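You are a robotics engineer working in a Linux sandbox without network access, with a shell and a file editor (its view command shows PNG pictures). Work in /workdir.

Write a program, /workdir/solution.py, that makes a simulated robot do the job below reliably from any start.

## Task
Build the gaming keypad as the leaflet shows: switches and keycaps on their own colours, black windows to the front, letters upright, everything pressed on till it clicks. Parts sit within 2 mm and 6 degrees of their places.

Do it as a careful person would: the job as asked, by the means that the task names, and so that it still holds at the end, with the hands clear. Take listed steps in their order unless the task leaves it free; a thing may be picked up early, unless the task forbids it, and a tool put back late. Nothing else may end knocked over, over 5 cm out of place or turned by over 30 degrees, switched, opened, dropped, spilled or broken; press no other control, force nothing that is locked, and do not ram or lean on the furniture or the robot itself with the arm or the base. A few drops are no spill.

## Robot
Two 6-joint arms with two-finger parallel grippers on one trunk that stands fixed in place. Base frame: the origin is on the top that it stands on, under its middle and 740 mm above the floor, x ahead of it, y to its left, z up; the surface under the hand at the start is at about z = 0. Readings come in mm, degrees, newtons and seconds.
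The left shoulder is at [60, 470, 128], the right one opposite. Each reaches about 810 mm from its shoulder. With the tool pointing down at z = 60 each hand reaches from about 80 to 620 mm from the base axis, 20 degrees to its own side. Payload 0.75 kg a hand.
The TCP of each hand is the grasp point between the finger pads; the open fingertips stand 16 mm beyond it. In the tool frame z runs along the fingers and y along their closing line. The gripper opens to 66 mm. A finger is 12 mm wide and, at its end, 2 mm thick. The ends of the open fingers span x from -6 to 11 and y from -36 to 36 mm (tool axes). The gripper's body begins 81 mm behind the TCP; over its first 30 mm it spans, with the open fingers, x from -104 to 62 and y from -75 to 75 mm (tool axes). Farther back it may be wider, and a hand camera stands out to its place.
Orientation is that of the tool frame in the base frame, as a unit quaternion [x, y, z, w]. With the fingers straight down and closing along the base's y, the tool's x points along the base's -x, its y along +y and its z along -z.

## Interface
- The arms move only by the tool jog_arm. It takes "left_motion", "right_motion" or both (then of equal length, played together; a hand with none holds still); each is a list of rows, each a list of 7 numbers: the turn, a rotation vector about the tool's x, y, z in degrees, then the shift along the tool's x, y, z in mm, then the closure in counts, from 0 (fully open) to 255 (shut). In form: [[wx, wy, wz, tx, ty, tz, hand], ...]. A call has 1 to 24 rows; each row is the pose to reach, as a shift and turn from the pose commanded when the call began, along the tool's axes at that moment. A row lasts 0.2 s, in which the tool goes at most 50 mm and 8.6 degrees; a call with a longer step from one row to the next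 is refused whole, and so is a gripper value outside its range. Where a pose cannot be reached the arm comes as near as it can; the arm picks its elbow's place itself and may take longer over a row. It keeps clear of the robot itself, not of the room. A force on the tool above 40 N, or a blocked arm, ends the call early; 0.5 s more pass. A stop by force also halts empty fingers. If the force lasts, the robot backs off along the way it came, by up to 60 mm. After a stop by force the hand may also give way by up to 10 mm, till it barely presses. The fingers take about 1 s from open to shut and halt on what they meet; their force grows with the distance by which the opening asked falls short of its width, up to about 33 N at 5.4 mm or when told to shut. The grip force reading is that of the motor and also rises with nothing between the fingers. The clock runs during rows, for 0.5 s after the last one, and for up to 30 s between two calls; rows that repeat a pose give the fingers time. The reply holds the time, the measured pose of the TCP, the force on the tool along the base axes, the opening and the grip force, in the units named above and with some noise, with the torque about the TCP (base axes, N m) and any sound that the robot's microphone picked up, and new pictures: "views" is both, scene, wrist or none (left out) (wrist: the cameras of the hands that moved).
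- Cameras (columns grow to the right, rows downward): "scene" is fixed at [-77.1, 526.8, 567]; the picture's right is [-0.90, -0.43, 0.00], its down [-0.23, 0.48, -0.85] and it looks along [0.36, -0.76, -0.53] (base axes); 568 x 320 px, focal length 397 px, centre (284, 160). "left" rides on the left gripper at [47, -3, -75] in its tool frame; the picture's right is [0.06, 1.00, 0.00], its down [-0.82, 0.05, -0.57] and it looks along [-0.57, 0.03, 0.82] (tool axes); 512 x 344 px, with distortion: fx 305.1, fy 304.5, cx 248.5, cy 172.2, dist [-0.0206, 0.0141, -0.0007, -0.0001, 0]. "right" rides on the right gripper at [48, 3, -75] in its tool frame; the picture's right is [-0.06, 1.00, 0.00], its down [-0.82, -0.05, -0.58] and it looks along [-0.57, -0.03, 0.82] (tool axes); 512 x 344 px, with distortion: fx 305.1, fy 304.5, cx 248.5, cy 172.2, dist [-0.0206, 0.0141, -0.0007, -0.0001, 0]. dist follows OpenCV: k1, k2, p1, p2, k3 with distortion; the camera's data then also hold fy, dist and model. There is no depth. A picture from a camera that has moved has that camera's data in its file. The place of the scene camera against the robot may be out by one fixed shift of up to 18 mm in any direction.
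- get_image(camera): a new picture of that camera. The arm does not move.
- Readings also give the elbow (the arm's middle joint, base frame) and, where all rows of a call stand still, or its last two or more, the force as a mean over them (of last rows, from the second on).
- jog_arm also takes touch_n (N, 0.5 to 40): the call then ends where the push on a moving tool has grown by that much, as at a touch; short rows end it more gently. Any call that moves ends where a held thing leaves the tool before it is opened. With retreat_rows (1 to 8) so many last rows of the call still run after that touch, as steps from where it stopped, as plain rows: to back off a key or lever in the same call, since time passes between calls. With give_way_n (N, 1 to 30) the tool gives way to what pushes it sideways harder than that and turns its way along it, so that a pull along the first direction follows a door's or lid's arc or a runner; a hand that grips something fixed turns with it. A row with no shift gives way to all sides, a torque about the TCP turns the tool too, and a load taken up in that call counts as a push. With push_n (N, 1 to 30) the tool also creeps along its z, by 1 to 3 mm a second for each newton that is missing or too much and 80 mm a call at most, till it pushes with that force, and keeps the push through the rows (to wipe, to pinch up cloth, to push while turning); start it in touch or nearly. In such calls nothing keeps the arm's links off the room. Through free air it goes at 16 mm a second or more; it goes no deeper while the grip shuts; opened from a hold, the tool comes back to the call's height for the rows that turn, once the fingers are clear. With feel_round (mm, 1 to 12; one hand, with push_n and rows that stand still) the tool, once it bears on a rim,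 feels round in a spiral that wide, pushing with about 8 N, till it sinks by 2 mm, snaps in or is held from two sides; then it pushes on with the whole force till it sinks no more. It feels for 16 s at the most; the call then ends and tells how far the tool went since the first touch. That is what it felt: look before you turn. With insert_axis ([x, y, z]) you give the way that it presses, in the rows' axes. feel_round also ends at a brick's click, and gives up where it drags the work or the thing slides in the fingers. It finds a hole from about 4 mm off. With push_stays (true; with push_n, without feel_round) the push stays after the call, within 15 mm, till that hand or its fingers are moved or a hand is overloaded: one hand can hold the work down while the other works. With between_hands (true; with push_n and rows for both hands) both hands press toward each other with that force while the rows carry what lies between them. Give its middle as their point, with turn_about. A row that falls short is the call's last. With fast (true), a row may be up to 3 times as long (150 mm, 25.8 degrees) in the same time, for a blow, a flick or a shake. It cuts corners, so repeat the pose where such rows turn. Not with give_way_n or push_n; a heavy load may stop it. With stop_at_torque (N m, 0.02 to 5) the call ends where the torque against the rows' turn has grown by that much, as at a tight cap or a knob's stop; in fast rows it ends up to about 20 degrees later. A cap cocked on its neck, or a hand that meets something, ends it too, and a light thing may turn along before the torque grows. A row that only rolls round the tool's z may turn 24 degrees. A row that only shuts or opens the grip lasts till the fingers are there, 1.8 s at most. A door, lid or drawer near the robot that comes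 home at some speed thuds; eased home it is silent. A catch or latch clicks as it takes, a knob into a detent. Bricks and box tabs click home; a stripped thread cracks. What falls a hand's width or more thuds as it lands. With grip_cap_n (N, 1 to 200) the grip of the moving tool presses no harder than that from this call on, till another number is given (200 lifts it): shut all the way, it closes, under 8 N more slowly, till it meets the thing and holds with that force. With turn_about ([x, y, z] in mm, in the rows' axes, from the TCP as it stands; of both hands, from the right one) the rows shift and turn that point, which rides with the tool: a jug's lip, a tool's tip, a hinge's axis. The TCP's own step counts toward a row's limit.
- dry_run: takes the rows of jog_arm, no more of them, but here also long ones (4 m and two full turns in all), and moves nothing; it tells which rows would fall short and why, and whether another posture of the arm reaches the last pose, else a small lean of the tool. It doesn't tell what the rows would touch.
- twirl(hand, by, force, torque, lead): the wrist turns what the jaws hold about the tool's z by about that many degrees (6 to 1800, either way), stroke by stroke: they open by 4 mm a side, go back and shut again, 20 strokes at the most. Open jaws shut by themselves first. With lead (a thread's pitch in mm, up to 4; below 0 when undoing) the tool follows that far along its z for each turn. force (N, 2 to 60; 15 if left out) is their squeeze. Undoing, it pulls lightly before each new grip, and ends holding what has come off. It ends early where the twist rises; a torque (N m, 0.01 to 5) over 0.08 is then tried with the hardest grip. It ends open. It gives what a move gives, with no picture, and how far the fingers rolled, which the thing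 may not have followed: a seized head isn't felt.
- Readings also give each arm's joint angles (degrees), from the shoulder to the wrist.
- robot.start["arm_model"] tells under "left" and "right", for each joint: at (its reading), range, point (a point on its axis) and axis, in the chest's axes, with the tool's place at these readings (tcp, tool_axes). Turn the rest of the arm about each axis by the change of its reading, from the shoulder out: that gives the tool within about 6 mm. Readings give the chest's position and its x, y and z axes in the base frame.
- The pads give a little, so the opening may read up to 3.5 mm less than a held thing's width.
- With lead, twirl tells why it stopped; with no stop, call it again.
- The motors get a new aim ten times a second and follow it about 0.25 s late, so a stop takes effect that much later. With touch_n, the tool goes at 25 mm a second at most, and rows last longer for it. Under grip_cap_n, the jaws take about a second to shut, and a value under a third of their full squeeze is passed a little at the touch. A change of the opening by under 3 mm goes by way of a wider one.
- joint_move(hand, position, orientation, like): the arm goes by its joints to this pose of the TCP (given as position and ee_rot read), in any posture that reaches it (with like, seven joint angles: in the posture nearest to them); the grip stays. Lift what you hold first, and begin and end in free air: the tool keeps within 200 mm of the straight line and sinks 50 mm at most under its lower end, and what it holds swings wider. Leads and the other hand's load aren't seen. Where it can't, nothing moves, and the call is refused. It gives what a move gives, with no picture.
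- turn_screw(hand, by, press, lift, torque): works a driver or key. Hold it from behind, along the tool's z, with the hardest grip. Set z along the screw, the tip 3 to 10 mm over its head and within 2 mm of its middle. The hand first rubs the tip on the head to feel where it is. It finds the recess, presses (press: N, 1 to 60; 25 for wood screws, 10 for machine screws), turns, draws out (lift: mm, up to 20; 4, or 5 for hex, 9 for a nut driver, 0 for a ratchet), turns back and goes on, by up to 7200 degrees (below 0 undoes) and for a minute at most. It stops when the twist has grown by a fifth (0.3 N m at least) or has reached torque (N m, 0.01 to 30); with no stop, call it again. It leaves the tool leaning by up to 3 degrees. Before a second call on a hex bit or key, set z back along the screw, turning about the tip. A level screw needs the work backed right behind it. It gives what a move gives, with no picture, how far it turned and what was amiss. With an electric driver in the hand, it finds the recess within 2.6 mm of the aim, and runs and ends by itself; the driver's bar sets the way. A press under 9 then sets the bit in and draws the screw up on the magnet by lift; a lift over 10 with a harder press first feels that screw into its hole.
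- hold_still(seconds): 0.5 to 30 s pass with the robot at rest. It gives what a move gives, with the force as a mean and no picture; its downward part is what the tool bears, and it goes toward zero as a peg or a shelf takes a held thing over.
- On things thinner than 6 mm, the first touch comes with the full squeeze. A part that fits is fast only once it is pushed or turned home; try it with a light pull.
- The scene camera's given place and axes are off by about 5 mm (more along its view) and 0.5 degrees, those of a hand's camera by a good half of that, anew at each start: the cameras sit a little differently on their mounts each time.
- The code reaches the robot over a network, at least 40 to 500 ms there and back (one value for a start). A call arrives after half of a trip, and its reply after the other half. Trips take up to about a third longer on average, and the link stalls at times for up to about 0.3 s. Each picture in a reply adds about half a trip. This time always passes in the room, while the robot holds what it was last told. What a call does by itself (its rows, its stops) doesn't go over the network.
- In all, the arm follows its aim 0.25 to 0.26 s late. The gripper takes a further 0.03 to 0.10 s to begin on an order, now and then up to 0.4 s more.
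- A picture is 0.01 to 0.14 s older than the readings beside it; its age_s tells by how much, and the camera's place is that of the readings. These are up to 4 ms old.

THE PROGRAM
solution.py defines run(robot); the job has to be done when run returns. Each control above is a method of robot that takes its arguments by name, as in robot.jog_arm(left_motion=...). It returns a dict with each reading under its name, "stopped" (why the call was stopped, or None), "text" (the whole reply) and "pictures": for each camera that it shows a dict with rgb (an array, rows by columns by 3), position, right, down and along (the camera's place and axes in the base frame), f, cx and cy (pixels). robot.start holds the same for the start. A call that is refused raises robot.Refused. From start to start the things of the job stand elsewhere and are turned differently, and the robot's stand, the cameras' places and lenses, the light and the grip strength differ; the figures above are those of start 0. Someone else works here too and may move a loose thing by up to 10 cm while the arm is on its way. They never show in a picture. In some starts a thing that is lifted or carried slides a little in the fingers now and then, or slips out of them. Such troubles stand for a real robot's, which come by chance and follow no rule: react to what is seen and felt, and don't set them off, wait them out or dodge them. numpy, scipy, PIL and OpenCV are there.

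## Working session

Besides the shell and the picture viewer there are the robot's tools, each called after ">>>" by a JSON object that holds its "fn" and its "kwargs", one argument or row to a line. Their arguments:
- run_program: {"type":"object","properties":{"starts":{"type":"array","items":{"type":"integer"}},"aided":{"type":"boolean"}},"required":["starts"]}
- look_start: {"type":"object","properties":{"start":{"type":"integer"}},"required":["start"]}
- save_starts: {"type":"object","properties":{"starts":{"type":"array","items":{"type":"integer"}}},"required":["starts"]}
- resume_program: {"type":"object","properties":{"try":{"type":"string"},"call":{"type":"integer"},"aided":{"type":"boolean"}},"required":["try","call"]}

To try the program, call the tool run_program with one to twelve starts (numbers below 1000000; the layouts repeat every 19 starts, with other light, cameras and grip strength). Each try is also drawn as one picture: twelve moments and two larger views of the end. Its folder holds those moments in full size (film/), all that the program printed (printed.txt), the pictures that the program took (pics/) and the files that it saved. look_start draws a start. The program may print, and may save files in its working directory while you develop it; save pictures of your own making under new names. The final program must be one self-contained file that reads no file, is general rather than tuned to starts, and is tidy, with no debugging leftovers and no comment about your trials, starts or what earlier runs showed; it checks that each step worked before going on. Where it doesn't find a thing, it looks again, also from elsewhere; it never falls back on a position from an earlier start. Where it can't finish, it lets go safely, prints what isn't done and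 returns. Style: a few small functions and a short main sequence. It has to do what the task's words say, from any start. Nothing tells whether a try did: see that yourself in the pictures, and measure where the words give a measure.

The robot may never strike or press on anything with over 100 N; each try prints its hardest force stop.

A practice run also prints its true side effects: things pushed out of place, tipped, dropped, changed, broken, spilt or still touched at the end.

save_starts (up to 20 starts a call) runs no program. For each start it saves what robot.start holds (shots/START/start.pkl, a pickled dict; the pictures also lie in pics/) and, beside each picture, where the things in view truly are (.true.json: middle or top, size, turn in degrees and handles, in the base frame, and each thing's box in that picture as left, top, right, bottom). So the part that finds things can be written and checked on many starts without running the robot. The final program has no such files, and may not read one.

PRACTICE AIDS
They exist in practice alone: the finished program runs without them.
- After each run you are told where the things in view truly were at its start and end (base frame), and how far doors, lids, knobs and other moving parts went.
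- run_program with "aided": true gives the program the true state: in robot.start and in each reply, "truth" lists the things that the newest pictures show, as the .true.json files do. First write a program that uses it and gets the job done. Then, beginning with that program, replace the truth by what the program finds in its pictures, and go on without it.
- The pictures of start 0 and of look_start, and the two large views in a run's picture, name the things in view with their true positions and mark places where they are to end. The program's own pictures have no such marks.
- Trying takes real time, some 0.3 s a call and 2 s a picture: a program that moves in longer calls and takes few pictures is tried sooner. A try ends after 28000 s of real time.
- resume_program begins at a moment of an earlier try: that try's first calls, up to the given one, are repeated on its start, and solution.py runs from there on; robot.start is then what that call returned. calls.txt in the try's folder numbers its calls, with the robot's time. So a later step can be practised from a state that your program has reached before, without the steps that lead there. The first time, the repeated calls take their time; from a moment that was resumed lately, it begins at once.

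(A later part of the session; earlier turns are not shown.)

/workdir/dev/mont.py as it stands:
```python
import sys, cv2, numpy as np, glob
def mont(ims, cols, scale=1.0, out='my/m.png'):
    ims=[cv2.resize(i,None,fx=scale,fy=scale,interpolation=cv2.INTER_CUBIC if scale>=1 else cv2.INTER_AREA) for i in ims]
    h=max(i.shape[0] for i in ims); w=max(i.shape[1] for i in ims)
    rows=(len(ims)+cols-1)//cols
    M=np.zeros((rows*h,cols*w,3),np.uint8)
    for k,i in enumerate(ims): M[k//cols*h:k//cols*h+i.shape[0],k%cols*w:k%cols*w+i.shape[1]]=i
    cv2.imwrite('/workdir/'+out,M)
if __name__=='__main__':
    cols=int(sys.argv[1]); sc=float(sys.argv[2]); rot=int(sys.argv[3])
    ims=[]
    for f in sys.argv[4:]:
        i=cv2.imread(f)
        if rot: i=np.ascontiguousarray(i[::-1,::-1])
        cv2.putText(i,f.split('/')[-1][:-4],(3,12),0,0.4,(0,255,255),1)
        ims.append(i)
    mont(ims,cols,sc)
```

```bash
cd /workdir; cat $(ls -d runs/* | tail -1)/printed.txt | grep -v '^right\|^chest' | cut -c1-700
```

```text
{'stopped': None, 'text': 'left hand would fall short: row 3 (row 3: joint 6 at its end (1 is at the shoulder); short by 110.0 mm and 56.0 degrees; another posture of the arm reaches the last pose)', 'left hand would fall short': 'row 3 (row 3: joint 6 at its end (1 is at the shoulder); short by 110.0 mm and 56.0 degrees; another posture of the arm reaches the last pose)', 'pictures': {}}
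start [246.5  51.2  75. ] [-0.65 -0.49 -0.32] [ 66.1  23.6   0.   86.8  -0.2  68.8 -24.2] [ 0.6 -0.8  1.1] 6.0
zero [246.3  50.7  73.9] [-0.73 -0.41 -0.49] [ 66.1  23.7   0.   86.9  -0.1  68.6 -24.5] [-0.3  0.4  1.5] 8.4
zero [246.2  50.9  73.4] [-0.73 -0.41 -0.49] [ 66.1  23.7   0.   86.9  -0.1  68.6 -24.5] [ 0.9 -0.7  1.5] 10.7
zero [245.8  51.1  72.9] [-0.57 -0.4  -0.57] [ 66.1  23.7   0.   87.   -0.1  68.6 -24.5] [-0.5  0.1  0.7] 13.0
ax0 1 [245.8  51.1  72.8] [-0.65 -0.32 -0.65] [ 66.1  23.7   0.   87.   -0.1  68.6 -24.5] [-0.4  1.1  0.9] 13.8
ax0 1 [245.7  51.2  72.7] [-0.65 -0.32 -0.65] [ 66.1  23.7   0.   87.   -0.1  68.6 -24.5] [-1.1  0.   0.5] 14.5
ax0 1 [245.7  51.2  72.6] [-0.65 -0.32 -0.65] [ 66.1  23.8   0.   87.   -0.1  68.6 -24.6] [-1.2  0.7  0.3] 15.3
ax0 1 [245.5  51.6  72.5] [-0.49 -0.32 -0.65] [ 66.1  23.8   0.   87.   -0.1  68.8 -24.6] [-0.3  1.3 -0.1] 16.1
ax0 1 [245.6  51.6  72.5] [-0.4  -0.24 -0.89] [ 66.1  23.8   0.   87.   -0.1  68.8 -24.8] [-0.9  1.4  0.1] 16.8
ax0 1 [245.6  51.6  72.4] [-0.4  -0.24 -0.89] [ 66.1  23.8   0.   87.   -0.1  68.8 -24.8] [-0.6  0.6  0.2] 17.6
ax0 1 [245.6  52.1  71.8] [-0.24 -0.24 -0.89] [ 66.1  23.9   0.   87.   -0.1  68.8 -24.9] [-1.3  1.8  0.1] 18.3
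ax0 -1 [245.6  52.3  71.8] [-0.24 -0.24 -0.89] [ 66.1  23.9   0.   86.9  -0.1  68.9 -24.9] [-1.   2.6 -0.6] 19.1
ax0 -1 [245.6  52.2  71.8] [-0.24 -0.24 -0.89] [ 66.1  23.9   0.   86.9  -0.1  68.9 -24.9] [-1.1  2.1  0.1] 19.9
ax0 -1 [245.8  52.   71.8] [-0.24 -0.24 -0.89] [ 66.1  23.9   0.   86.9  -0.1  68.8 -24.9] [-1.   0.   0.5] 20.6
ax0 -1 [245.9  51.8  71.7] [-0.4  -0.24 -0.89] [ 66.1  23.9   0.   86.9  -0.1  68.8 -24.9] [ 0.1 -1.   0.9] 21.4
ax0 -1 [245.9  51.7  71.6] [-0.4  -0.24 -0.89] [ 66.1  23.9   0.   86.9  -0.1  68.7 -24.9] [-0.5 -0.7  0.6] 22.1
ax0 -1 [245.9  51.8  71.5] [-0.4  -0.24 -0.89] [ 66.1  23.9   0.   87.   -0.1  68.7 -24.9] [ 0.7 -1.2  0.1] 22.9
ax0 -1 [245.9  51.6  71.4] [-0.49 -0.32 -0.89] [ 66.1  23.9   0.   87.   -0.1  68.6 -24.9] [ 0.  -0.3 -0.3] 23.7
ax1 1 [245.8  51.6  71.3] [-0.4  -0.24 -0.89] [ 66.1  23.9   0.   87.   -0.1  68.6 -24.9] [ 1.9 -2.5  0.7] 24.4
ax1 1 [245.2  52.4  69.7] [-0.32 -0.16 -0.97] [ 66.1  23.9   0.   87.3  -0.1  68.4 -24.9] [ 1.9 -1.9  0.7] 25.2
ax1 1 [245.1  52.6  69.6] [-0.32 -0.16 -0.97] [ 66.1  23.9   0.   87.4  -0.1  68.4 -24.9] [ 1.1 -2.4  0.7] 25.9
ax1 1 [244.5  54.3  67.4] [ 0.    0.   -0.97] [ 66.1  23.9   0.   87.8  -0.1  68.3 -24.9] [ 1.6 -2.4  0.1] 26.7
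ax1 1 [244.1  55.2  66.2] [ 0.16  0.   -0.97] [ 66.1  23.9   0.   88.1  -0.1  68.2 -24.9] [ 1.6 -2.5 -0.2] 27.5
ax1 1 [244.1  55.3  66.2] [ 0.16  0.   -0.97] [ 66.1  23.9   0.   88.1  -0.1  68.2 -24.9] [ 0.9 -2.9  0.7] 28.2
ax1 1 [243.7  56.   65.6] [ 0.24  0.08 -0.89] [ 66.1  23.9   0.   88.2  -0.1  68.2 -24.9] [ 1.7 -2.3 -0.4] 29.0
ax1 -1 [243.7  56.1  65.6] [ 0.24  0.08 -0.89] [ 66.1  23.9   0.   88.3  -0.1  68.2 -24.9] [ 1.1 -1.7  0. ] 29.8
ax1 -1 [243.6  56.1  65.7] [ 0.24  0.08 -0.89] [ 66.1  23.8   0.   88.3  -0.1  68.2 -24.9] [ 0.1 -1.  -0.3] 30.5
ax1 -1 [243.6  56.1  65.8] [ 0.24  0.08 -0.89] [ 66.1  23.8   0.   88.3  -0.1  68.2 -24.9] [ 0.   0.1 -1. ] 31.3
ax1 -1 [243.5  56.4  65.9] [ 0.24  0.08 -0.89] [ 66.1  23.8   0.   88.3   0.   68.3 -24.9] [-0.7  1.4 -0.5] 32.0
ax1 -1 [243.5  56.3  66. ] [ 0.24  0.08 -0.89] [ 66.1  23.8   0.   88.2   0.   68.3 -24.9] [-0.7  1.7 -1.4] 32.8
ax1 -1 [243.8  55.9  67.2] [ 0.24  0.08 -0.89] [ 66.1  23.8   0.   88.    0.   68.4 -24.9] [-1.1  3.2 -0.1] 33.6
ax1 -1 [244.1  55.1  67.8] [ 0.16  0.   -0.89] [ 66.1  23.8   0.   87.8   0.   68.5 -24.9] [-0.2  3.3 -0.2] 34.3
ax2 1 [244.1  54.9  67.9] [ 0.16  0.   -0.89] [ 66.1  23.8   0.   87.8   0.   68.6 -24.9] [-0.8  1.8 -0.1] 35.1
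ax2 1 [244.   55.2  68.1] [ 0.24  0.08 -0.89] [ 66.1  23.8   0.   87.8   0.   68.7 -24.9] [-0.7  2.  -0.7] 35.9
ax2 1 [244.   55.1  68.2] [ 0.24  0.08 -0.89] [ 66.1  23.8   0.   87.7   0.   68.7 -24.9] [-0.7  2.3 -0.7] 36.6
ax2 1 [243.3  55.7  68.6] [ 0.41  0.08 -0.97] [ 66.1  23.8   0.   87.7   0.   68.9 -24.9] [-0.5  1.5 -1.2] 37.4
ax2 1 [243.8  55.2  69.5] [ 0.41  0.24 -0.97] [ 66.1  23.8   0.   87.5   0.   69.1 -24.9] [-0.3  2.7 -0.5] 38.1
ax2 1 [243.9  55.   69.7] [ 0.41  0.08 -0.97] [ 66.1  23.8   0.   87.5   0.   69.2 -24.9] [ 0.6  0.8 -0.1] 38.9
ax2 1 [243.8  55.   69.8] [ 0.41  0.08 -0.97] [ 66.1  23.8   0.   87.4   0.   69.2 -24.9] [-0.9  2.3 -1.2] 39.7
ax2 -1 [243.8  54.8  69.9] [ 0.24  0.08 -0.97] [ 66.1  23.8   0.   87.4   0.   69.2 -24.9] [-0.2  1.8 -1.1] 40.5
ax2 -1 [243.8  54.8  70.3] [ 0.24  0.08 -0.97] [ 66.1  23.8   0.   87.4   0.   69.2 -24.9] [-0.1  1.3 -1. ] 41.2
ax2 -1 [243.8  54.7  70.4] [ 0.24  0.08 -0.97] [ 66.1  23.8   0.   87.4   0.   69.2 -24.9] [-0.9  1.1 -1.7] 42.0
ax2 -1 [243.9  54.4  70.5] [ 0.24  0.08 -0.97] [ 66.1  23.8   0.   87.4   0.   69.1 -24.8] [-0.4  1.   0.2] 42.7
ax2 -1 [244.1  53.9  70.3] [ 0.16  0.   -0.97] [ 66.1  23.8   0.   87.3   0.   69.  -24.8] [-1.5  2.8 -0.8] 43.5
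ax2 -1 [244.1  53.8  70.4] [ 0.16  0.   -0.97] [ 66.2  23.8   0.   87.3   0.   69.  -24.8] [0.  1.2 0. ] 44.2
ax2 -1 [244.4  53.4  70.5] [-0.16 -0.   -0.97] [ 66.2  23.8   0.   87.3   0.   68.8 -24.8] [-0.2  0.8 -0.1] 45.0
up [243.1  55.4  79.8] [ 0.97  0.49 -0.97] [ 66.2  23.5   0.   85.9   0.   71.7 -24.8] [ 1.   0.2 -1.4] 45.8
down [245.2  51.   75.6] [-0.73 -0.24 -0.97] [ 66.2  23.5   0.   86.8   0.   69.  -24.8] [ 0.3 -0.6  0.6] 46.5
up [242.8  55.9  80.4] [ 0.97  0.49 -0.97] [ 66.2  23.4   0.   86.    0.   71.8 -24.8] [-0.7  0.  -1.2] 47.3
down [245.4  50.4  76.4] [-0.81 -0.49 -0.97] [ 66.2  23.4   0.   86.8   0.   68.9 -24.8] [-0.2 -0.7  2.5] 48.1
up slow [243.7  54.   81.3] [ 0.81  0.32 -0.97] [ 66.2  23.5   0.   85.7   0.   71.7 -24.8] [-0.4  1.  -1.8] 50.2
down slow [246.   48.7  75.6] [-0.81 -0.32 -0.97] [ 66.2  23.8   0.   86.3   0.   69.  -24.8] [-0.1  0.3  0.7] 52.4
up slow [243.5  54.   79.7] [ 0.97  0.49 -0.97] [ 66.2  23.8   0.   85.5   0.   71.9 -24.8] [-0.6  0.8 -1.4] 54.5
down slow [246.   48.3  75.5] [-0.81 -0.49 -0.97] [ 66.2  23.9   0.   86.1   0.   69.1 -24.8] [-0.2 -0.2  0.8] 56.7
14.7
0.0 21.4
before touch [289.7 -22.   71. ] [-0.89 -0.24  0.16] [ 64.9  41.4   0.   56.9   0.2  80.8 -25. ] [-1.   1.2 -0.7] 61.4
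t: 64.6
left_position: [292.0, -27.0, 22.1]
left_ee_rot: [0.706, 0.708, -0.007, 0.014]
left_wrist_force: [0.8, -0.1, 2.4]
left_wrist_torque: [0.01, 0.03, 0.03]
left_width: 0.0
left_gripper_force: 21.4
left_joint angles: [64.9, 44.5, 0.0, 60.7, 0.2, 73.1, -25.0]
left_elbow: [168.1, 241.3, 301.5]
left joints allow a turn about the tool's z of: [150.0, -200.0]
stopped in row 12 (left hand): the force on the tool changed by as much as was asked; the commanded pose now lies on the row's line, as far along as the tool got
touched [292.  -27.   22.1] [-1.7  -0.57  0.16] [ 64.9  44.5   0.   60.7   0.2  73.1 -25. ] [ 0.8 -0.1  2.4] 64.6
zero [292.  -27.   22.1] [-1.7  -0.57  0.16] [ 64.9  44.5   0.   60.7   0.2  73.1 -25. ] [ 1.1 -1.2  0.8] 65.4
up10 [290.6 -23.1  23. ] [-0.49 -0.16  0.16] [ 64.9  44.5   0.   60.5   0.1  74.5 -25. ] [-1.2  1.1 -1.3] 66.2
t: 68.7
left_position: [293.7, -29.4, 21.9]
left_ee_rot: [0.705, 0.708, -0.009, 0.021]
left_wrist_force: [-0.2, 1.8, 11.6]
left_mean force: [-0.55, 1.0, 5.11]
left_wrist_torque: [0.26, 0.03, 0.0]
left_width: 0.0
left_gripper_force: 21.5
left_joint angles: [64.9, 44.5, 0.0, 60.6, 0.1, 72.2, -25.0]
left_elbow: [168.1, 241.3, 301.5]
left joints allow a turn about the tool's z of: [150.0, -200.0]
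pushed [293.7 -29.4  21.9] [-2.43 -0.97  0.24] [ 64.9  44.5   0.   60.6   0.1  72.2 -25. ] [-0.2  1.8 11.6] 68.7
zero [293.7 -29.4  21.9] [-2.51 -1.05  0.16] [ 64.9  44.5   0.   60.6   0.1  72.2 -25. ] [ 0.2  2.1 12.5] 69.5
up10 [293.3 -28.6  22.4] [-2.19 -0.89  0.16] [ 64.9  44.5   0.   60.6   0.1  72.6 -25. ] [-0.9  1.  -0.4] 70.2
up30 [291.1 -24.5  34.8] [-0.32 -0.    0.16] [ 64.9  44.4   0.   58.3   0.1  77.  -25. ] [-0.1 -0.1 -1.8] 71.0
```

```bash
cd /workdir; cat > dev/kin.py <<'EOF'
import numpy as np, cv2, pickle, json, time
from scipy.spatial.transform import Rotation as Rot
np.set_printoptions(precision=2, suppress=True, linewidth=200)
DOWN = np.diag([-1.0, 1.0, -1.0])
JOINTS = [0, 1, 3, 4, 5, 6]
def turn(v): return cv2.Rodrigues(np.radians(np.asarray(v, float)))[0]
def turn_of(R): return Rot.from_matrix(R).as_rotvec(degrees=True)
def pose(p=(0, 0, 0), R=np.eye(3)):
    T = np.eye(4); T[:3, :3] = R; T[:3, 3] = p
    return T
def inv(T): return pose(-T[:3, :3].T @ T[:3, 3], T[:3, :3].T)
def down(yaw): return turn([0, 0, yaw]) @ DOWN
class Chain:
    def __init__(s, start, side):
        m = start['arm_model'][side]
        chest = np.round(start['chest position'])
        s.at = np.array(m['at'])[JOINTS]
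        s.points = np.array(m['point'])[JOINTS] + chest
        s.axes = np.array(m['axis'])[JOINTS]; s.axes /= np.linalg.norm(s.axes, axis=1)[:, None]
        s.range = np.array(m['range'])[JOINTS]
        s.home = pose(np.array(m['tcp']) + chest, Rot.from_matrix(np.array(m['tool_axes']).T).as_matrix())
    def forward(s, q):
        T, pts, axs = np.eye(4), [], []
        for p, a, d in zip(s.points, s.axes, q - s.at):
            pts.append(T[:3, :3] @ p + T[:3, 3]); axs.append(T[:3, :3] @ a)
            R = turn(a * d)
            T = T @ pose(p - R @ p, R)
        T = T @ s.home
        axs = np.array(axs)
        return T, np.vstack([np.radians(np.cross(axs, T[:3, 3] - np.array(pts))).T, axs.T])
    def inverse(s, T, q):
        q = np.array(q, float)
        for _ in range(60):
            F, J = s.forward(q)
            e = np.r_[T[:3, 3] - F[:3, 3], turn_of(T[:3, :3] @ F[:3, :3].T)]
            d = np.linalg.solve(J.T @ J + 1e-4 * np.eye(6), J.T @ e)
            q += d * min(1, 15 / (np.abs(d).max() + 1e-9))
            if np.abs(e).max() < 1e-3: break
        return q
EOF
cat dev/kin.py > solution.py; cat >> solution.py <<'EOF'
class Arm:
    def __init__(s, robot, side):
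        s.robot, s.side, s.grip = robot, side, 0
        s.chain = Chain(robot.start, side)
        s.take(robot.start); s.cmd = s.T.copy()
    def take(s, r):
        s.r = r
        s.T = pose(r[s.side + '_position'], Rot.from_quat(r[s.side + '_ee_rot']).as_matrix())
        s.q = np.array(r[s.side + '_joint angles'])[JOINTS]
    def rows(s, qs):
        out = []
        for q in qs:
            T = s.chain.forward(q)[0]; D = inv(s.cmd) @ T
            out.append([*map(float, turn_of(D[:3, :3])), *map(float, D[:3, 3]), s.grip])
        s.cmd = T; s.qc = q
        return out
    def jm(s, p, R):
        r = s.robot.joint_move(hand=s.side, position=list(map(float, p)), orientation=Rot.from_matrix(R).as_quat().tolist())
        s.take(r); s.cmd = pose(p, R); s.qc = s.chain.inverse(s.cmd, s.q)
        print(r['text'].split('\n')[-1], s.qc, s.q)
def run(robot):
    t0 = time.time()
    A = [Arm(robot, 'left'), Arm(robot, 'right')]
    log = []
    A[0].jm([243, 156, 100], down(-90)); A[1].jm([230, -80, 100], down(90))
    def go(dq, tag):
        r = robot.jog_arm(**{a.side + '_motion': a.rows([a.q0 + d for d in dq]) for a in A})
        for a in A: a.take(r)
        log.append(dict(tag=tag, qc=[a.qc for a in A], r={k: v for k, v in r.items() if k != 'pictures'}))
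    for a in A: a.q0 = a.qc.copy()
    one = np.array([1, 1, 1, 1, 1, 1.])
    for v in list(np.arange(0, 3.01, .2)) + list(np.arange(2.8, -3.01, -.2)) + list(np.arange(-2.8, 0.01, .2)):
        go([one * v], 'ramp')
    for v in (3, -3, 4, -2, 2, -4):
        go([one * v], 'step')
        go([one * v] * 5, 'wait')
    v0 = -4
    for v in (3, -3, 4, -2):
        go([one * x for x in np.linspace(v0, v, 13)[1:]], 'slow'); v0 = v
        go([one * v] * 5, 'wait')
    pickle.dump(dict(log=log, start={k: v for k, v in robot.start.items() if k != 'pictures'}), open('log.pkl', 'wb'))
    print(time.time() - t0)
EOF
```

```text
(no output)
```

>>> {"fn": "run_program", "kwargs": {
  "starts": [3]
}}

```text
start 3: the program crashed; ended at 52 s after 64 calls; force stops 0; side effects: none; picture: runs/005_start3/film.png
truly, at the start (base frame, mm): keypad case middle [243.0, 56.0, 23.0], turned -89.0 degrees; red key switch middle [222.0, 255.0, 14.0], turned -89.0 degrees; yellow key switch middle [269.0, 233.0, 14.0], turned -89.0 degrees; green key switch middle [224.0, 165.0, 14.0], turned -89.0 degrees; blue key switch middle [270.0, 188.0, 14.0], turned -89.0 degrees; white key switch middle [208.0, 214.0, 14.0], turned -9.0 degrees; red keycap middle [277.0, -76.0, 11.0], turned -89.0 degrees; yellow keycap middle [228.0, -42.0, 11.0], turned 96.0 degrees; green keycap middle [278.0, -121.0, 11.0], turned -89.0 degrees; blue keycap middle [231.0, -145.0, 11.0], turned -89.0 degrees; white keycap middle [213.0, -105.0, 11.0], turned -148.0 degrees; keypad top frame middle [325.0, 57.0, 17.0], turned -89.0 degrees; volume knob middle [280.0, 150.0, 14.0], turned 176.0 degrees; small beige work board middle [281.0, 56.0, 7.0], turned -89.0 degrees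; keypad leaflet middle [528.0, 74.0, 133.0], turned -96.0 degrees; red t-shirt middle [463.0, 413.0, 44.0]
truly, at the end (base frame, mm): keypad case middle [243.0, 56.0, 23.0], turned -89.0 degrees; red key switch middle [222.0, 255.0, 14.0], turned -89.0 degrees; green key switch middle [224.0, 165.0, 14.0], turned -89.0 degrees; blue key switch middle [270.0, 188.0, 14.0], turned -89.0 degrees; white key switch middle [208.0, 214.0, 14.0], turned -9.0 degrees; red keycap middle [277.0, -76.0, 11.0], turned -89.0 degrees; yellow keycap middle [228.0, -42.0, 11.0], turned 96.0 degrees; green keycap middle [278.0, -121.0, 11.0], turned -89.0 degrees; blue keycap middle [231.0, -145.0, 11.0], turned -89.0 degrees; white keycap middle [213.0, -105.0, 11.0], turned -148.0 degrees; keypad top frame middle [325.0, 57.0, 17.0], turned -89.0 degrees; volume knob middle [280.0, 150.0, 14.0], turned 176.0 degrees; small beige work board middle [281.0, 56.0, 7.0], turned -89.0 degrees; keypad leaflet middle [528.0, 74.0, 133.0], turned -96.0 degrees; red t-shirt middle [463.0, 413.0, 44.0]
chest axes: [[1.0, 0.0, 0.0], [0.0, 1.0, 0.0], [0.0, 0.0, 1.0]] [ 59.78   5.69 108.07  -0.03  66.28 -30.25] [ 59.6   6.1 108.   -0.1  66.6 -29.6]
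chest axes: [[1.0, 0.0, 0.0], [0.0, 1.0, 0.0], [0.0, 0.0, 1.0]] [ 66.46  16.51  92.77  -0.02  70.77 -23.58] [ 66.3  18.2  92.7  -0.2  71.  -23. ]
Traceback (most recent call last):
  File "solution.py", line 74, in run
    go([one * v], 'step')
    ~~^^^^^^^^^^^^^^^^^^^
  File "solution.py", line 66, in go
    r = robot.jog_arm(**{a.side + '_motion': a.rows([a.q0 + d for d in dq]) for a in A})
Refused: row 1 steps farther than a row can; nothing moved
```

```bash
cd /workdir; ls $(ls -d runs/* | tail -1); python3 -c "import matplotlib; print(matplotlib.__version__)"; python3 -c "import numba"; python3 -c "import torch"; which gcc g++ cc; python3 -c "import pkgutil; print([m.name for m in pkgutil.iter_modules() if 'site-packages' in str(m.module_finder) or 'dist-packages' in str(m.module_finder)])"
```

```text
calls.txt
film
film.png
pics
printed.txt
solution.py
['OpenGL', 'PIL', 'absl', 'etils', 'fsspec', 'glfw', 'importlib_resources', 'mujoco', 'numpy', 'scipy', 'typing_extensions', 'zipp']Traceback (most recent call last):
  File "<string>", line 1, in <module>
    import matplotlib; print(matplotlib.__version__)
    ^^^^^^^^^^^^^^^^^
ModuleNotFoundError: No module named 'matplotlib'
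Traceback (most recent call last):
  File "<string>", line 1, in <module>
    import numba
ModuleNotFoundError: No module named 'numba'
Traceback (most recent call last):
  File "<string>", line 1, in <module>
    import torch
ModuleNotFoundError: No module named 'torch'
which: no gcc in (/usr/local/sbin:/usr/local/bin:/usr/sbin:/usr/bin:/sbin:/bin)
which: no g++ in (/usr/local/sbin:/usr/local/bin:/usr/sbin:/usr/bin:/sbin:/bin)
which: no cc in (/usr/local/sbin:/usr/local/bin:/usr/sbin:/usr/bin:/sbin:/bin)
```

```bash
cd /workdir; python3 - <<'EOF'
s=open('solution.py').read()
s=s.replace("""    for v in (3, -3, 4, -2, 2, -4):
        go([one * v], 'step')
""","""    v0 = 0
    for v in (3, -3, 4, -2, 2, -4):
        go([one * x for x in np.linspace(v0, v, 5)[1:]], 'step'); v0 = v
""").replace("log.append(dict(tag=tag,","log.append(dict(wall=time.time()-t0, tag=tag,")
s=s.replace("np.arange(0, 3.01, .2)) + list(np.arange(2.8, -3.01, -.2)) + list(np.arange(-2.8, 0.01, .2)","np.arange(0, 3.01, .2)) + list(np.arange(2.8, -3.01, -.2)")
s=s.replace("    v0 = 0\n","    v0 = -3\n")
open('solution.py','w').write(s)
EOF
```

```text
(no output)
```

>>> {"fn": "run_program", "kwargs": {
  "starts": [3]
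}}

```text
start 3: the program ran to its end; ended at 76 s after 68 calls; force stops 0; side effects: none; picture: runs/006_start3/film.png
truly, at the start (base frame, mm): keypad case middle [243.0, 56.0, 23.0], turned -89.0 degrees; red key switch middle [222.0, 255.0, 14.0], turned -89.0 degrees; yellow key switch middle [269.0, 233.0, 14.0], turned -89.0 degrees; green key switch middle [224.0, 165.0, 14.0], turned -89.0 degrees; blue key switch middle [270.0, 188.0, 14.0], turned -89.0 degrees; white key switch middle [208.0, 214.0, 14.0], turned -9.0 degrees; red keycap middle [277.0, -76.0, 11.0], turned -89.0 degrees; yellow keycap middle [228.0, -42.0, 11.0], turned 96.0 degrees; green keycap middle [278.0, -121.0, 11.0], turned -89.0 degrees; blue keycap middle [231.0, -145.0, 11.0], turned -89.0 degrees; white keycap middle [213.0, -105.0, 11.0], turned -148.0 degrees; keypad top frame middle [325.0, 57.0, 17.0], turned -89.0 degrees; volume knob middle [280.0, 150.0, 14.0], turned 176.0 degrees; small beige work board middle [281.0, 56.0, 7.0], turned -89.0 degrees; keypad leaflet middle [528.0, 74.0, 133.0], turned -96.0 degrees; red t-shirt middle [463.0, 413.0, 44.0]
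truly, at the end (base frame, mm): keypad case middle [243.0, 56.0, 23.0], turned -89.0 degrees; red key switch middle [222.0, 255.0, 14.0], turned -89.0 degrees; yellow key switch middle [269.0, 233.0, 14.0], turned -89.0 degrees; green key switch middle [224.0, 165.0, 14.0], turned -89.0 degrees; blue key switch middle [270.0, 188.0, 14.0], turned -89.0 degrees; white key switch middle [208.0, 214.0, 14.0], turned -9.0 degrees; red keycap middle [277.0, -76.0, 11.0], turned -89.0 degrees; yellow keycap middle [228.0, -42.0, 11.0], turned 96.0 degrees; green keycap middle [278.0, -121.0, 11.0], turned -89.0 degrees; blue keycap middle [231.0, -145.0, 11.0], turned -89.0 degrees; white keycap middle [213.0, -105.0, 11.0], turned -148.0 degrees; keypad top frame middle [325.0, 57.0, 17.0], turned -89.0 degrees; volume knob middle [280.0, 150.0, 14.0], turned 176.0 degrees; small beige work board middle [281.0, 56.0, 7.0], turned -89.0 degrees; keypad leaflet middle [528.0, 74.0, 133.0], turned -96.0 degrees; red t-shirt middle [463.0, 413.0, 44.0]
chest axes: [[1.0, 0.0, 0.0], [0.0, 1.0, 0.0], [0.0, 0.0, 1.0]] [ 59.78   5.69 108.07  -0.03  66.28 -30.25] [ 59.6   6.1 108.   -0.1  66.6 -29.6]
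chest axes: [[1.0, 0.0, 0.0], [0.0, 1.0, 0.0], [0.0, 0.0, 1.0]] [ 66.46  16.51  92.77  -0.02  70.77 -23.58] [ 66.3  18.3  92.6  -0.1  71.  -23.2]
104.90363311767578
```

```bash
cd /workdir; D=$(ls -d runs/* | tail -1); ls $D; cat dev/kin.py > dev/an1.py; cat >> dev/an1.py <<'EOF'
import sys
d=pickle.load(open(sys.argv[1],'rb'))
ch=[Chain(d['start'],s) for s in ('left','right')]
for e in d['log']:
    r=e['r']; s=f"{e['tag']:5s} {e['wall']:5.1f} {r['t']:5.1f}"
    for k,side in enumerate(('left','right')):
        q=np.array(r[side+'_joint angles'])[JOINTS]
        T,J=ch[k].forward(q)
        s+=' | '+(f"{e['qc'][k][0]-d['log'][0]['qc'][k][0]:4.1f}" if k==0 else '')+' '+' '.join(f'{v:5.2f}' for v in e['qc'][k]-q)
        if k==0:
            W=np.r_[r[side+'_wrist_force'], r[side+'_wrist_torque']]
            tau=J[:3].T@W[:3]*57.3/1000+J[3:].T@W[3:]
            s+=' tau '+' '.join(f'{v:5.2f}' for v in tau)
    print(s)
EOF
python3 dev/an1.py $D/log.pkl
```

```text
calls.txt
film
film.png
log.pkl
pics
printed.txt
solution.py
ramp    5.1   4.3 |  0.0  0.18 -0.41 -0.03  0.07 -0.22 -0.65 tau -0.18 -0.27 -0.22 -0.04  0.04  0.04 |   0.16 -1.79  0.17  0.08 -0.23 -0.28
ramp    6.1   5.1 |  0.2  0.38 -0.31 -0.13 -0.13  0.08 -0.35 tau -0.17 -0.50 -0.19 -0.06  0.14  0.04 |   0.36 -1.49 -0.03  0.28 -0.13 -0.08
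ramp    7.8   5.8 |  0.4  0.08 -0.31 -0.13  0.07  0.28 -0.15 tau  0.06 -0.28 -0.31  0.06 -0.08  0.01 |   0.06 -1.29 -0.23  0.38  0.17 -0.18
ramp    8.8   6.6 |  0.6  0.08 -0.31  0.07  0.27 -0.02  0.05 tau -0.19 -0.00 -0.01 -0.20 -0.01 -0.05 |   0.16 -1.09 -0.23  0.28  0.07  0.02
ramp    9.7   7.4 |  0.8  0.28 -0.41 -0.03  0.17 -0.22  0.25 tau -0.06 -0.42 -0.46 -0.04 -0.13 -0.01 |   0.26 -0.89 -0.03  0.28  0.07  0.12
ramp   10.4   8.1 |  1.0  0.38 -0.21 -0.13 -0.03 -0.02  0.45 tau  0.01 -0.53 -0.34 -0.02  0.04 -0.04 |   0.26 -0.69 -0.03  0.08  0.17  0.32
ramp   11.2   8.9 |  1.2  0.28 -0.11 -0.13  0.17  0.08  0.35 tau -0.04 -0.29 -0.23 -0.13 -0.01 -0.07 |   0.26 -0.49 -0.13  0.18  0.17  0.32
ramp   12.1   9.7 |  1.4  0.28 -0.31 -0.03  0.27 -0.02  0.15 tau  0.09 -0.25 -0.10  0.02  0.02 -0.03 |   0.36 -0.29 -0.33  0.08  0.27  0.42
ramp   12.8  10.4 |  1.6  0.48 -0.21 -0.13  0.07  0.18  0.25 tau -0.39 -0.29 -0.13 -0.21  0.08 -0.02 |   0.06 -0.19 -0.23  0.28  0.27  0.22
ramp   14.1  11.2 |  1.8  0.28 -0.31 -0.03  0.27  0.18  0.05 tau  0.27 -0.22 -0.15  0.12  0.01 -0.04 |   0.26 -0.49 -0.13  0.38  0.17  0.02
ramp   15.0  11.9 |  2.0  0.28 -0.31 -0.03  0.27  0.08  0.15 tau -0.03 -0.41 -0.67 -0.13 -0.23 -0.04 |   0.36 -0.29 -0.43  0.18  0.47  0.22
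ramp   16.4  13.1 |  2.2  0.38 -0.21 -0.03 -0.03 -0.02  0.35 tau -0.12 -0.14 -0.23 -0.03 -0.09 -0.00 |   0.16 -0.69 -0.23  0.18  0.07  0.12
ramp   17.3  13.8 |  2.4  0.38 -0.01 -0.33  0.17  0.18  0.35 tau  0.07 -0.37 -0.30  0.05  0.01 -0.01 |   0.36 -0.49 -0.13 -0.02  0.07  0.32
ramp   18.3  14.6 |  2.6  0.28 -0.11 -0.23  0.27  0.08  0.45 tau -0.16 -0.32 -0.23 -0.13 -0.02 -0.04 |   0.26 -0.49  0.07  0.08  0.07  0.22
ramp   19.4  15.3 |  2.8  0.28 -0.21 -0.13  0.27  0.08  0.25 tau -0.05 -0.20 -0.27 -0.09 -0.11 -0.04 |   0.16 -0.29 -0.13  0.28  0.27  0.22
ramp   20.5  16.1 |  3.0  0.48 -0.11 -0.23  0.07  0.18  0.35 tau -0.08 -0.50 -0.51 -0.04 -0.04 -0.01 |   0.26 -0.39 -0.13  0.18  0.17  0.42
ramp   22.2  16.9 |  2.8  0.08 -0.41 -0.43 -0.13 -0.02  0.05 tau  0.32  0.02  0.11  0.17  0.10  0.01 |   0.06 -0.69 -0.33 -0.02  0.07  0.22
ramp   23.2  17.6 |  2.6 -0.12 -0.71 -0.63 -0.33 -0.02 -0.15 tau -0.13  0.08  0.48  0.00  0.30  0.06 |  -0.14 -0.89 -0.53 -0.22  0.17  0.02
ramp   24.4  18.4 |  2.4 -0.22 -0.81 -0.83 -0.23  0.18  0.05 tau  0.01  0.38  0.27  0.05 -0.02  0.06 |  -0.34 -1.09 -0.73 -0.12  0.27 -0.18
ramp   25.5  19.1 |  2.2 -0.22 -1.01 -0.93 -0.13 -0.02 -0.05 tau  0.10  0.41  0.42  0.08  0.04  0.00 |  -0.24 -1.29 -0.93 -0.12  0.07 -0.38
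ramp   26.5  19.9 |  2.0 -0.42 -1.21 -0.83  0.07 -0.02 -0.25 tau -0.07  0.49  0.77  0.05  0.25  0.04 |  -0.34 -1.49 -0.63  0.08 -0.23 -0.58
ramp   27.5  20.7 |  1.8 -0.32 -1.41 -0.83 -0.13 -0.02 -0.25 tau  0.10  0.41  0.26  0.10 -0.01  0.04 |  -0.14 -1.59 -0.73 -0.12  0.07 -0.28
ramp   28.6  21.5 |  1.6 -0.22 -1.51 -0.83 -0.13 -0.12 -0.15 tau -0.10  1.11  0.89 -0.03  0.03  0.04 |  -0.24 -1.59 -0.93 -0.02  0.17  0.02
ramp   30.3  22.3 |  1.4 -0.22 -1.61 -0.73 -0.13 -0.22 -0.25 tau -0.15  0.80  0.57 -0.09 -0.04  0.03 |  -0.34 -1.69 -0.93 -0.02  0.07 -0.08
ramp   31.2  23.1 |  1.2 -0.32 -1.41 -0.83 -0.13 -0.12 -0.25 tau -0.13  0.37  0.29 -0.02  0.02  0.04 |  -0.24 -1.59 -0.93 -0.12 -0.13 -0.08
ramp   32.5  23.8 |  1.0 -0.32 -1.51 -0.93 -0.03 -0.22 -0.25 tau  0.03  0.57  0.57  0.01  0.13  0.00 |  -0.14 -1.79 -0.73 -0.32 -0.23 -0.08
ramp   33.5  24.6 |  0.8 -0.22 -1.21 -1.03 -0.33  0.08 -0.25 tau  0.24  0.40  0.26  0.17  0.02  0.03 |  -0.24 -1.89 -0.63 -0.02 -0.33 -0.18
ramp   34.7  25.4 |  0.6 -0.22 -1.41 -0.83 -0.13 -0.12 -0.05 tau  0.27  0.60  0.78  0.19  0.19  0.03 |  -0.24 -1.79 -0.73 -0.22 -0.13 -0.28
ramp   36.0  26.3 |  0.4 -0.22 -1.21 -0.93 -0.13  0.18 -0.15 tau -0.25  0.33 -0.11 -0.06 -0.25  0.03 |  -0.24 -1.59 -0.83 -0.02 -0.03 -0.28
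ramp   37.0  27.1 |  0.2 -0.42 -1.41 -0.93  0.07 -0.02 -0.25 tau -0.33  0.70  0.45 -0.20 -0.06  0.00 |  -0.14 -1.69 -0.93 -0.22 -0.13 -0.28
ramp   38.7  27.9 |  0.0 -0.22 -1.41 -1.03 -0.13 -0.22 -0.15 tau  0.07  0.80  0.81  0.09  0.15  0.03 |  -0.34 -1.89 -0.83 -0.02 -0.23 -0.48
ramp   39.7  28.6 | -0.2 -0.42 -1.41 -1.03  0.07 -0.12 -0.25 tau -0.22  0.23 -0.01 -0.05 -0.12  0.01 |  -0.14 -1.89 -0.83 -0.22 -0.33 -0.38
ramp   41.1  29.4 | -0.4 -0.22 -1.21 -1.03 -0.13  0.08 -0.15 tau -0.05  0.61  0.25 -0.02 -0.09  0.04 |  -0.34 -1.79 -1.03  0.18 -0.03 -0.38
ramp   42.2  30.1 | -0.6 -0.32 -1.41 -1.03 -0.13 -0.02 -0.35 tau  0.05  0.53  0.75  0.09  0.22  0.03 |  -0.34 -1.79 -1.03 -0.02 -0.13 -0.28
ramp   43.4  30.9 | -0.8 -0.42 -1.51 -1.13  0.07 -0.02 -0.55 tau  0.05  0.83  0.66  0.07  0.05  0.01 |  -0.14 -1.89 -0.93 -0.22 -0.23  0.02
ramp   44.3  31.7 | -1.0 -0.22 -1.51 -1.03 -0.13 -0.02 -0.35 tau  0.25  0.76  0.86  0.14  0.22  0.02 |  -0.34 -1.59 -1.03 -0.02  0.17 -0.18
ramp   45.3  32.4 | -1.2 -0.32 -1.41 -1.13 -0.03 -0.12 -0.25 tau -0.04  0.93  0.73  0.04  0.03  0.02 |  -0.34 -1.49 -1.13 -0.02 -0.03 -0.28
ramp   46.7  33.2 | -1.4 -0.52 -1.41 -1.13  0.17 -0.02 -0.45 tau -0.19  0.28  0.30  0.00  0.11  0.05 |  -0.24 -1.69 -1.03 -0.22 -0.13 -0.28
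ramp   47.6  34.0 | -1.6 -0.32 -1.21 -1.23 -0.13  0.08 -0.25 tau -0.01  1.06  0.79  0.04  0.03  0.03 |  -0.24 -1.69 -0.93 -0.22 -0.33 -0.28
ramp   48.8  34.7 | -1.8 -0.32 -1.31 -1.13 -0.03  0.08 -0.45 tau  0.48  0.45  0.33  0.30  0.06  0.03 |  -0.34 -1.59 -0.93  0.08 -0.23 -0.48
ramp   50.1  35.5 | -2.0 -0.52 -1.21 -1.23  0.07  0.18 -0.55 tau -0.11  0.85  0.51 -0.06 -0.04  0.01 |  -0.14 -1.69 -1.03 -0.12 -0.23 -0.28
ramp   51.2  36.4 | -2.2 -0.42 -1.31 -1.03 -0.03 -0.12 -0.55 tau  0.17  0.84  0.74  0.11  0.06  0.02 |  -0.14 -1.79 -0.73 -0.12 -0.43 -0.18
ramp   52.6  37.4 | -2.4 -0.32 -1.31 -1.13 -0.03 -0.02 -0.25 tau  0.29  0.53  0.52  0.21  0.15  0.04 |  -0.14 -1.79 -0.83 -0.02 -0.23 -0.18
ramp   53.7  38.1 | -2.6 -0.42 -1.41 -1.13 -0.03 -0.02 -0.35 tau  0.09  0.35  0.33  0.15  0.06  0.09 |  -0.14 -1.79 -0.83 -0.12 -0.33 -0.18
ramp   55.1  38.9 | -2.8 -0.42 -1.61 -1.13  0.07  0.08 -0.55 tau -0.04  0.20  0.16  0.03  0.02  0.04 |  -0.34 -1.69 -0.93  0.18 -0.03 -0.38
ramp   56.2  39.6 | -3.0 -0.52 -1.41 -1.03  0.07 -0.22 -0.75 tau -0.06  0.76  0.78  0.06  0.19  0.05 |  -0.24 -1.69 -1.03 -0.12 -0.13 -0.18
step   57.9  41.0 |  3.0 -0.02 -0.31 -0.13  0.17  0.48  0.25 tau -0.08 -0.52 -0.45 -0.06 -0.04 -0.03 |   0.26 -0.09 -0.53 -0.02  0.67  0.42
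wait   59.9  42.6 |  3.0 -0.02 -0.41 -0.13  0.17  0.38  0.15 tau  0.10 -0.50 -0.72  0.00 -0.26 -0.01 |   0.26 -0.19 -0.73 -0.02  0.67  0.32
step   61.9  44.2 | -3.0 -0.32 -1.41 -1.03 -0.23 -0.02 -0.25 tau -0.11  0.25 -0.16  0.02 -0.17  0.07 |  -0.04 -1.69 -1.03 -0.12 -0.03 -0.18
wait   64.1  45.7 | -3.0 -0.32 -1.21 -1.03 -0.23  0.18 -0.15 tau -0.09  0.55  0.23 -0.00 -0.09  0.04 |   0.06 -1.69 -0.93 -0.12 -0.03 -0.18
step   66.5  47.2 |  4.0  0.18 -0.41 -0.13  0.07  0.48  0.35 tau -0.21 -0.53 -0.39 -0.11  0.00  0.01 |   0.46 -0.29 -0.33  0.18  0.57  0.62
wait   68.5  48.8 |  4.0  0.18 -0.51 -0.13 -0.03  0.38  0.35 tau  0.35 -0.28 -0.08  0.22  0.06 -0.02 |   0.46 -0.39 -0.33  0.18  0.37  0.42
step   70.0  50.1 | -2.0 -0.32 -1.41 -1.13 -0.03 -0.32 -0.55 tau  0.27  0.49  0.08  0.20 -0.14  0.03 |  -0.34 -1.89 -1.03 -0.02 -0.13 -0.58
wait   72.6  51.7 | -2.0 -0.22 -1.31 -1.03 -0.03 -0.32 -0.45 tau  0.24  0.77  0.53  0.18 -0.00  0.04 |  -0.34 -1.89 -0.93  0.08 -0.13 -0.58
step   74.2  53.1 |  2.0  0.28 -0.11 -0.03  0.27  0.38  0.35 tau -0.19 -0.24 -0.19 -0.15 -0.02 -0.04 |   0.06 -0.29 -0.03  0.38  0.27  0.32
wait   75.9  54.7 |  2.0  0.28 -0.11 -0.23  0.17  0.38  0.35 tau -0.34  0.05 -0.00 -0.23 -0.04 -0.03 |   0.06 -0.39 -0.03  0.28  0.27  0.32
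step   78.1  56.0 | -4.0 -0.32 -1.51 -1.03 -0.43 -0.22 -0.15 tau -0.06  0.42  0.60  0.08  0.23  0.06 |  -0.24 -1.79 -0.83  0.08 -0.43 -0.48
wait   80.5  57.6 | -4.0 -0.32 -1.51 -0.93 -0.43 -0.22 -0.05 tau -0.22  0.63  0.78 -0.04  0.27  0.02 |  -0.24 -1.79 -0.83  0.18 -0.43 -0.48
slow   84.4  60.6 |  3.0  0.48 -0.11 -0.23  0.07  0.58  0.55 tau  0.04 -0.14 -0.33 -0.06 -0.16 -0.07 |   0.26 -0.29 -0.23  0.18  0.47  0.32
wait   86.1  62.2 |  3.0  0.48 -0.41 -0.33  0.07  0.38  0.55 tau -0.04 -0.29 -0.15 -0.10  0.03 -0.06 |   0.16 -0.29 -0.33  0.18  0.47  0.32
slow   90.5  65.2 | -3.0 -0.42 -1.51 -1.13 -0.13 -0.12 -0.35 tau  0.23  0.70  0.45  0.17  0.01  0.05 |  -0.14 -1.89 -0.73 -0.22 -0.33  0.02
wait   92.8  66.7 | -3.0 -0.32 -1.51 -1.03 -0.03 -0.02 -0.35 tau -0.24  0.75  0.64 -0.03  0.12  0.03 |  -0.14 -1.89 -0.63 -0.12 -0.33  0.02
slow   97.2  69.7 |  4.0  0.28 -0.21 -0.13  0.17  0.38  0.35 tau -0.11 -0.25 -0.04 -0.11  0.06 -0.03 |   0.26 -0.39  0.07  0.18  0.07  0.12
wait   99.4  71.3 |  4.0  0.18 -0.21 -0.13  0.17  0.28  0.25 tau  0.04 -0.38 -0.35  0.02 -0.02 -0.03 |   0.26 -0.39 -0.13  0.08  0.07  0.12
slow  103.2  74.3 | -2.0 -0.22 -1.51 -1.13 -0.13  0.08 -0.35 tau  0.03  0.72  0.77  0.02  0.19  0.03 |  -0.34 -1.59 -1.23 -0.02 -0.03 -0.48
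wait  104.9  75.8 | -2.0 -0.22 -1.51 -1.13 -0.13  0.18 -0.35 tau  0.06  0.35 -0.15  0.04 -0.24  0.02 |  -0.34 -1.59 -1.13 -0.02 -0.03 -0.48
```

```bash
cd /workdir; cat > dev/crop.py <<'EOF'
import sys, cv2, numpy as np
sys.path.insert(0,'/workdir/dev')
from mont import mont
def crop(f,x,y,r,s,ry=None):
    i=cv2.imread(f) if isinstance(f,str) else f
    ry=ry or r
    i=np.ascontiguousarray(i[::-1,::-1])
    M=np.array([[s,0,(r-x)*s],[0,s,(ry-y)*s]],float)
    return cv2.warpAffine(i,M,(int(2*r*s),int(2*ry*s)),flags=cv2.INTER_LANCZOS4)
EOF
python3 -c "
import sys; sys.path.insert(0,'dev')
from crop import *
P='runs/003_start3/pics/'
mont([crop(P+'013_left.png',247,280,36,6),crop(P+'013_left.png',95,312,36,6),crop(P+'012_left.png',126,282,36,6),crop(P+'012_left.png',224,262,36,6),crop(P+'008_left.png',345,266,36,6),crop(P+'018_right.png',398,285,36,6)],3)"
```

```text
(no output)
```

View /workdir/my/m.png

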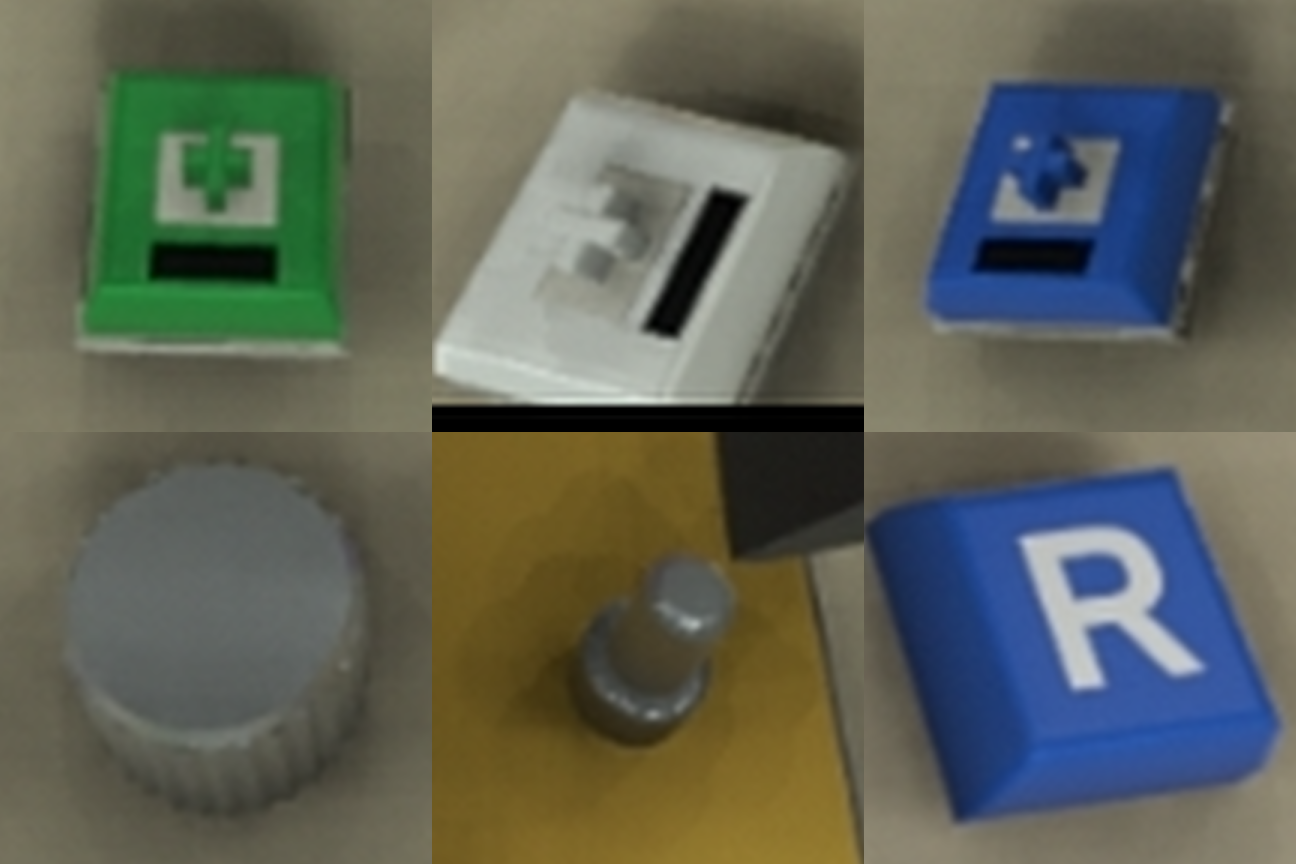

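```bash
cd /workdir; cat > dev/arm1.py <<'EOF'
BIAS = np.array([0, -0.9, -0.55, 0, 0, 0])
BAND = np.array([0.28, 0.62, 0.42, 0.12, 0.15, 0.3])
LOG = []
class Arm:
    def __init__(s, robot, side):
        s.robot, s.side, s.grip = robot, side, 0
        s.chain = Chain(robot.start, side)
        s.take(robot.start); s.cmd = s.T.copy(); s.qc = s.q.copy()
    def take(s, r):
        s.r = r
        s.T = pose(r[s.side + '_position'], Rot.from_quat(r[s.side + '_ee_rot']).as_matrix())
        s.q = np.array(r[s.side + '_joint angles'])[JOINTS]
        s.w = r[s.side + '_width']
        LOG.append(dict(side=s.side, qc=getattr(s, 'qc', None), r={k: v for k, v in r.items() if k not in ('pictures', 'arm_model')}, pics={k: v for k, v in r['pictures'].items()}))
        return r
    def play(s, qs, **kw):
        out = []
        for q in qs:
            T = s.chain.forward(q)[0]; D = inv(s.cmd) @ T
            out.append([*map(float, turn_of(D[:3, :3])), *map(float, D[:3, 3]), s.grip])
        s.cmd = T; s.qc = q
        return s.take(s.robot.jog_arm(**{s.side + '_motion': out}, **kw))
    def jm(s, p, R):
        r = s.robot.joint_move(hand=s.side, position=list(map(float, p)), orientation=Rot.from_matrix(R).as_quat().tolist())
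        s.take(r); s.cmd = pose(p, R); s.qc = s.chain.inverse(s.cmd, s.q)
    def go(s, p, R, step=40, **kw):
        q = s.chain.inverse(pose(p, R), s.q)
        qc = q + BIAS + BAND * np.clip((q - s.q) / 0.15, -1, 1)
        T = s.chain.forward(qc)[0]
        n = int(max(1, np.ceil(np.linalg.norm((T - s.cmd)[:3, 3]) / step), np.ceil(np.linalg.norm(turn_of(T[:3, :3] @ s.cmd[:3, :3].T)) / 7)))
        qs = list(np.linspace(s.qc, qc, n + 1)[1:])
        while len(qs) > 24:
            s.play(qs[:24]); qs = qs[24:]
        return s.play(qs, **kw)
    def hand(s, g, **kw):
        s.grip = g
        return s.play([s.qc], **kw)
    def pic(s):
        return s.take(s.robot.get_image(camera=s.side))['pictures'][s.side]
def save(robot):
    pickle.dump(dict(log=LOG, start={k: v for k, v in robot.start.items() if k != 'pictures'}), open('log.pkl', 'wb'))
def project(pic, P):
    R = np.array([pic['right'], pic['down'], pic['along']]); c = (np.array(P) - pic['position']) @ R.T
    return c[..., :2] / c[..., 2:] * pic['f'] + [pic['cx'], pic['cy']]
def onplane(pic, uv, z):
    R = np.array([pic['right'], pic['down'], pic['along']])
    d = np.r_[(np.array(uv) - [pic['cx'], pic['cy']]) / pic['f'], 1] @ R
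    return pic['position'] + d * (z - pic['position'][2]) / d[2]
def blob(pic, hue, P):
    hsv = cv2.cvtColor(np.ascontiguousarray(pic['rgb']), cv2.COLOR_RGB2HSV).astype(int)
    m = ((np.abs((hsv[..., 0] - hue + 90) % 180 - 90) < 12) & (hsv[..., 1] > 130) & (hsv[..., 2] > 50)).astype(np.uint8)
    n, lab, st, c = cv2.connectedComponentsWithStats(m)
    uv = project(pic, P)
    k = min((k for k in range(1, n) if st[k, 4] > 150), key=lambda k: np.linalg.norm(c[k] - uv))
    return onplane(pic, st[k, :2] + st[k, 2:4] / 2, P[2])
EOF
cat dev/kin.py dev/arm1.py > solution.py; cat >> solution.py <<'EOF'
def run(robot):
  try:
    L, R = Arm(robot, 'left'), Arm(robot, 'right')
    R.jm([250, -200, 150], down(0)); L.jm([243, 156, 130], down(0))
    W = dict(views='wrist')
    # case from several sides
    L.go([255, 56, 95], down(0), **W)
    L.go([243, 56, 95], down(-45), **W)
    L.go([243, 56, 75], down(-90), **W)
    L.go([243, 26, 70], down(-90), **W)
    L.go([243, 56, 110], down(-135), **W)
    # low side views
    L.go([215, 120, 90], down(0))
    L.go([215, 30, 65], turn([0, -35, 0]) @ down(0), **W)
    L.go([205, 175, 50], turn([0, -38, 0]) @ down(0), **W)
    L.go([224, 175, 90], down(-90))
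    L.go([224, 165, 45], down(-90), **W)
    P = blob(L.r['pictures']['left'], 68, [224, 165, 15]); print(P)
    L.go([P[0], P[1], 35], down(-90), **W)
    P = blob(L.r['pictures']['left'], 68, [224, 165, 15]); print(P)
    L.grip = 120
    L.go([P[0], P[1], 27], down(-90), step=5, **W)
    print(L.T[:3, 3], L.w)
    print(L.hand(255, **W)['text'][:400])
    L.go([P[0], P[1], 60], down(-90), **W)
    # keycap in the right hand
    R.go([215, -145, 50], turn([0, -38, 0]) @ down(0), **W)
    R.go([278, -121, 90], down(90))
    R.go([278, -121, 45], down(90), **W)
    P = blob(R.r['pictures']['right'], 68, [278, -121, 12]); print(P)
    R.go([P[0], P[1], 35], down(90), **W)
    P = blob(R.r['pictures']['right'], 68, [278, -121, 12]); print(P)
    R.grip = 120
    R.go([P[0], P[1], 24], down(90), step=5, **W)
    print(R.T[:3, 3], R.w)
    R.hand(255, **W); print(R.w)
    R.go([P[0], P[1], 60], down(90), **W)
    # hands look at each other
    L.go([250, 80, 150], down(-90))
    L.go([250, 60, 150], turn([-45, 0, 0]) @ down(-90))
    R.go([250, -60, 150], down(90))
    R.go([250, -10, 140], turn([45, 0, 0]) @ down(90), views='both')
    L.pic()
  finally:
    save(robot)
EOF
```

```text
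(no output)
```

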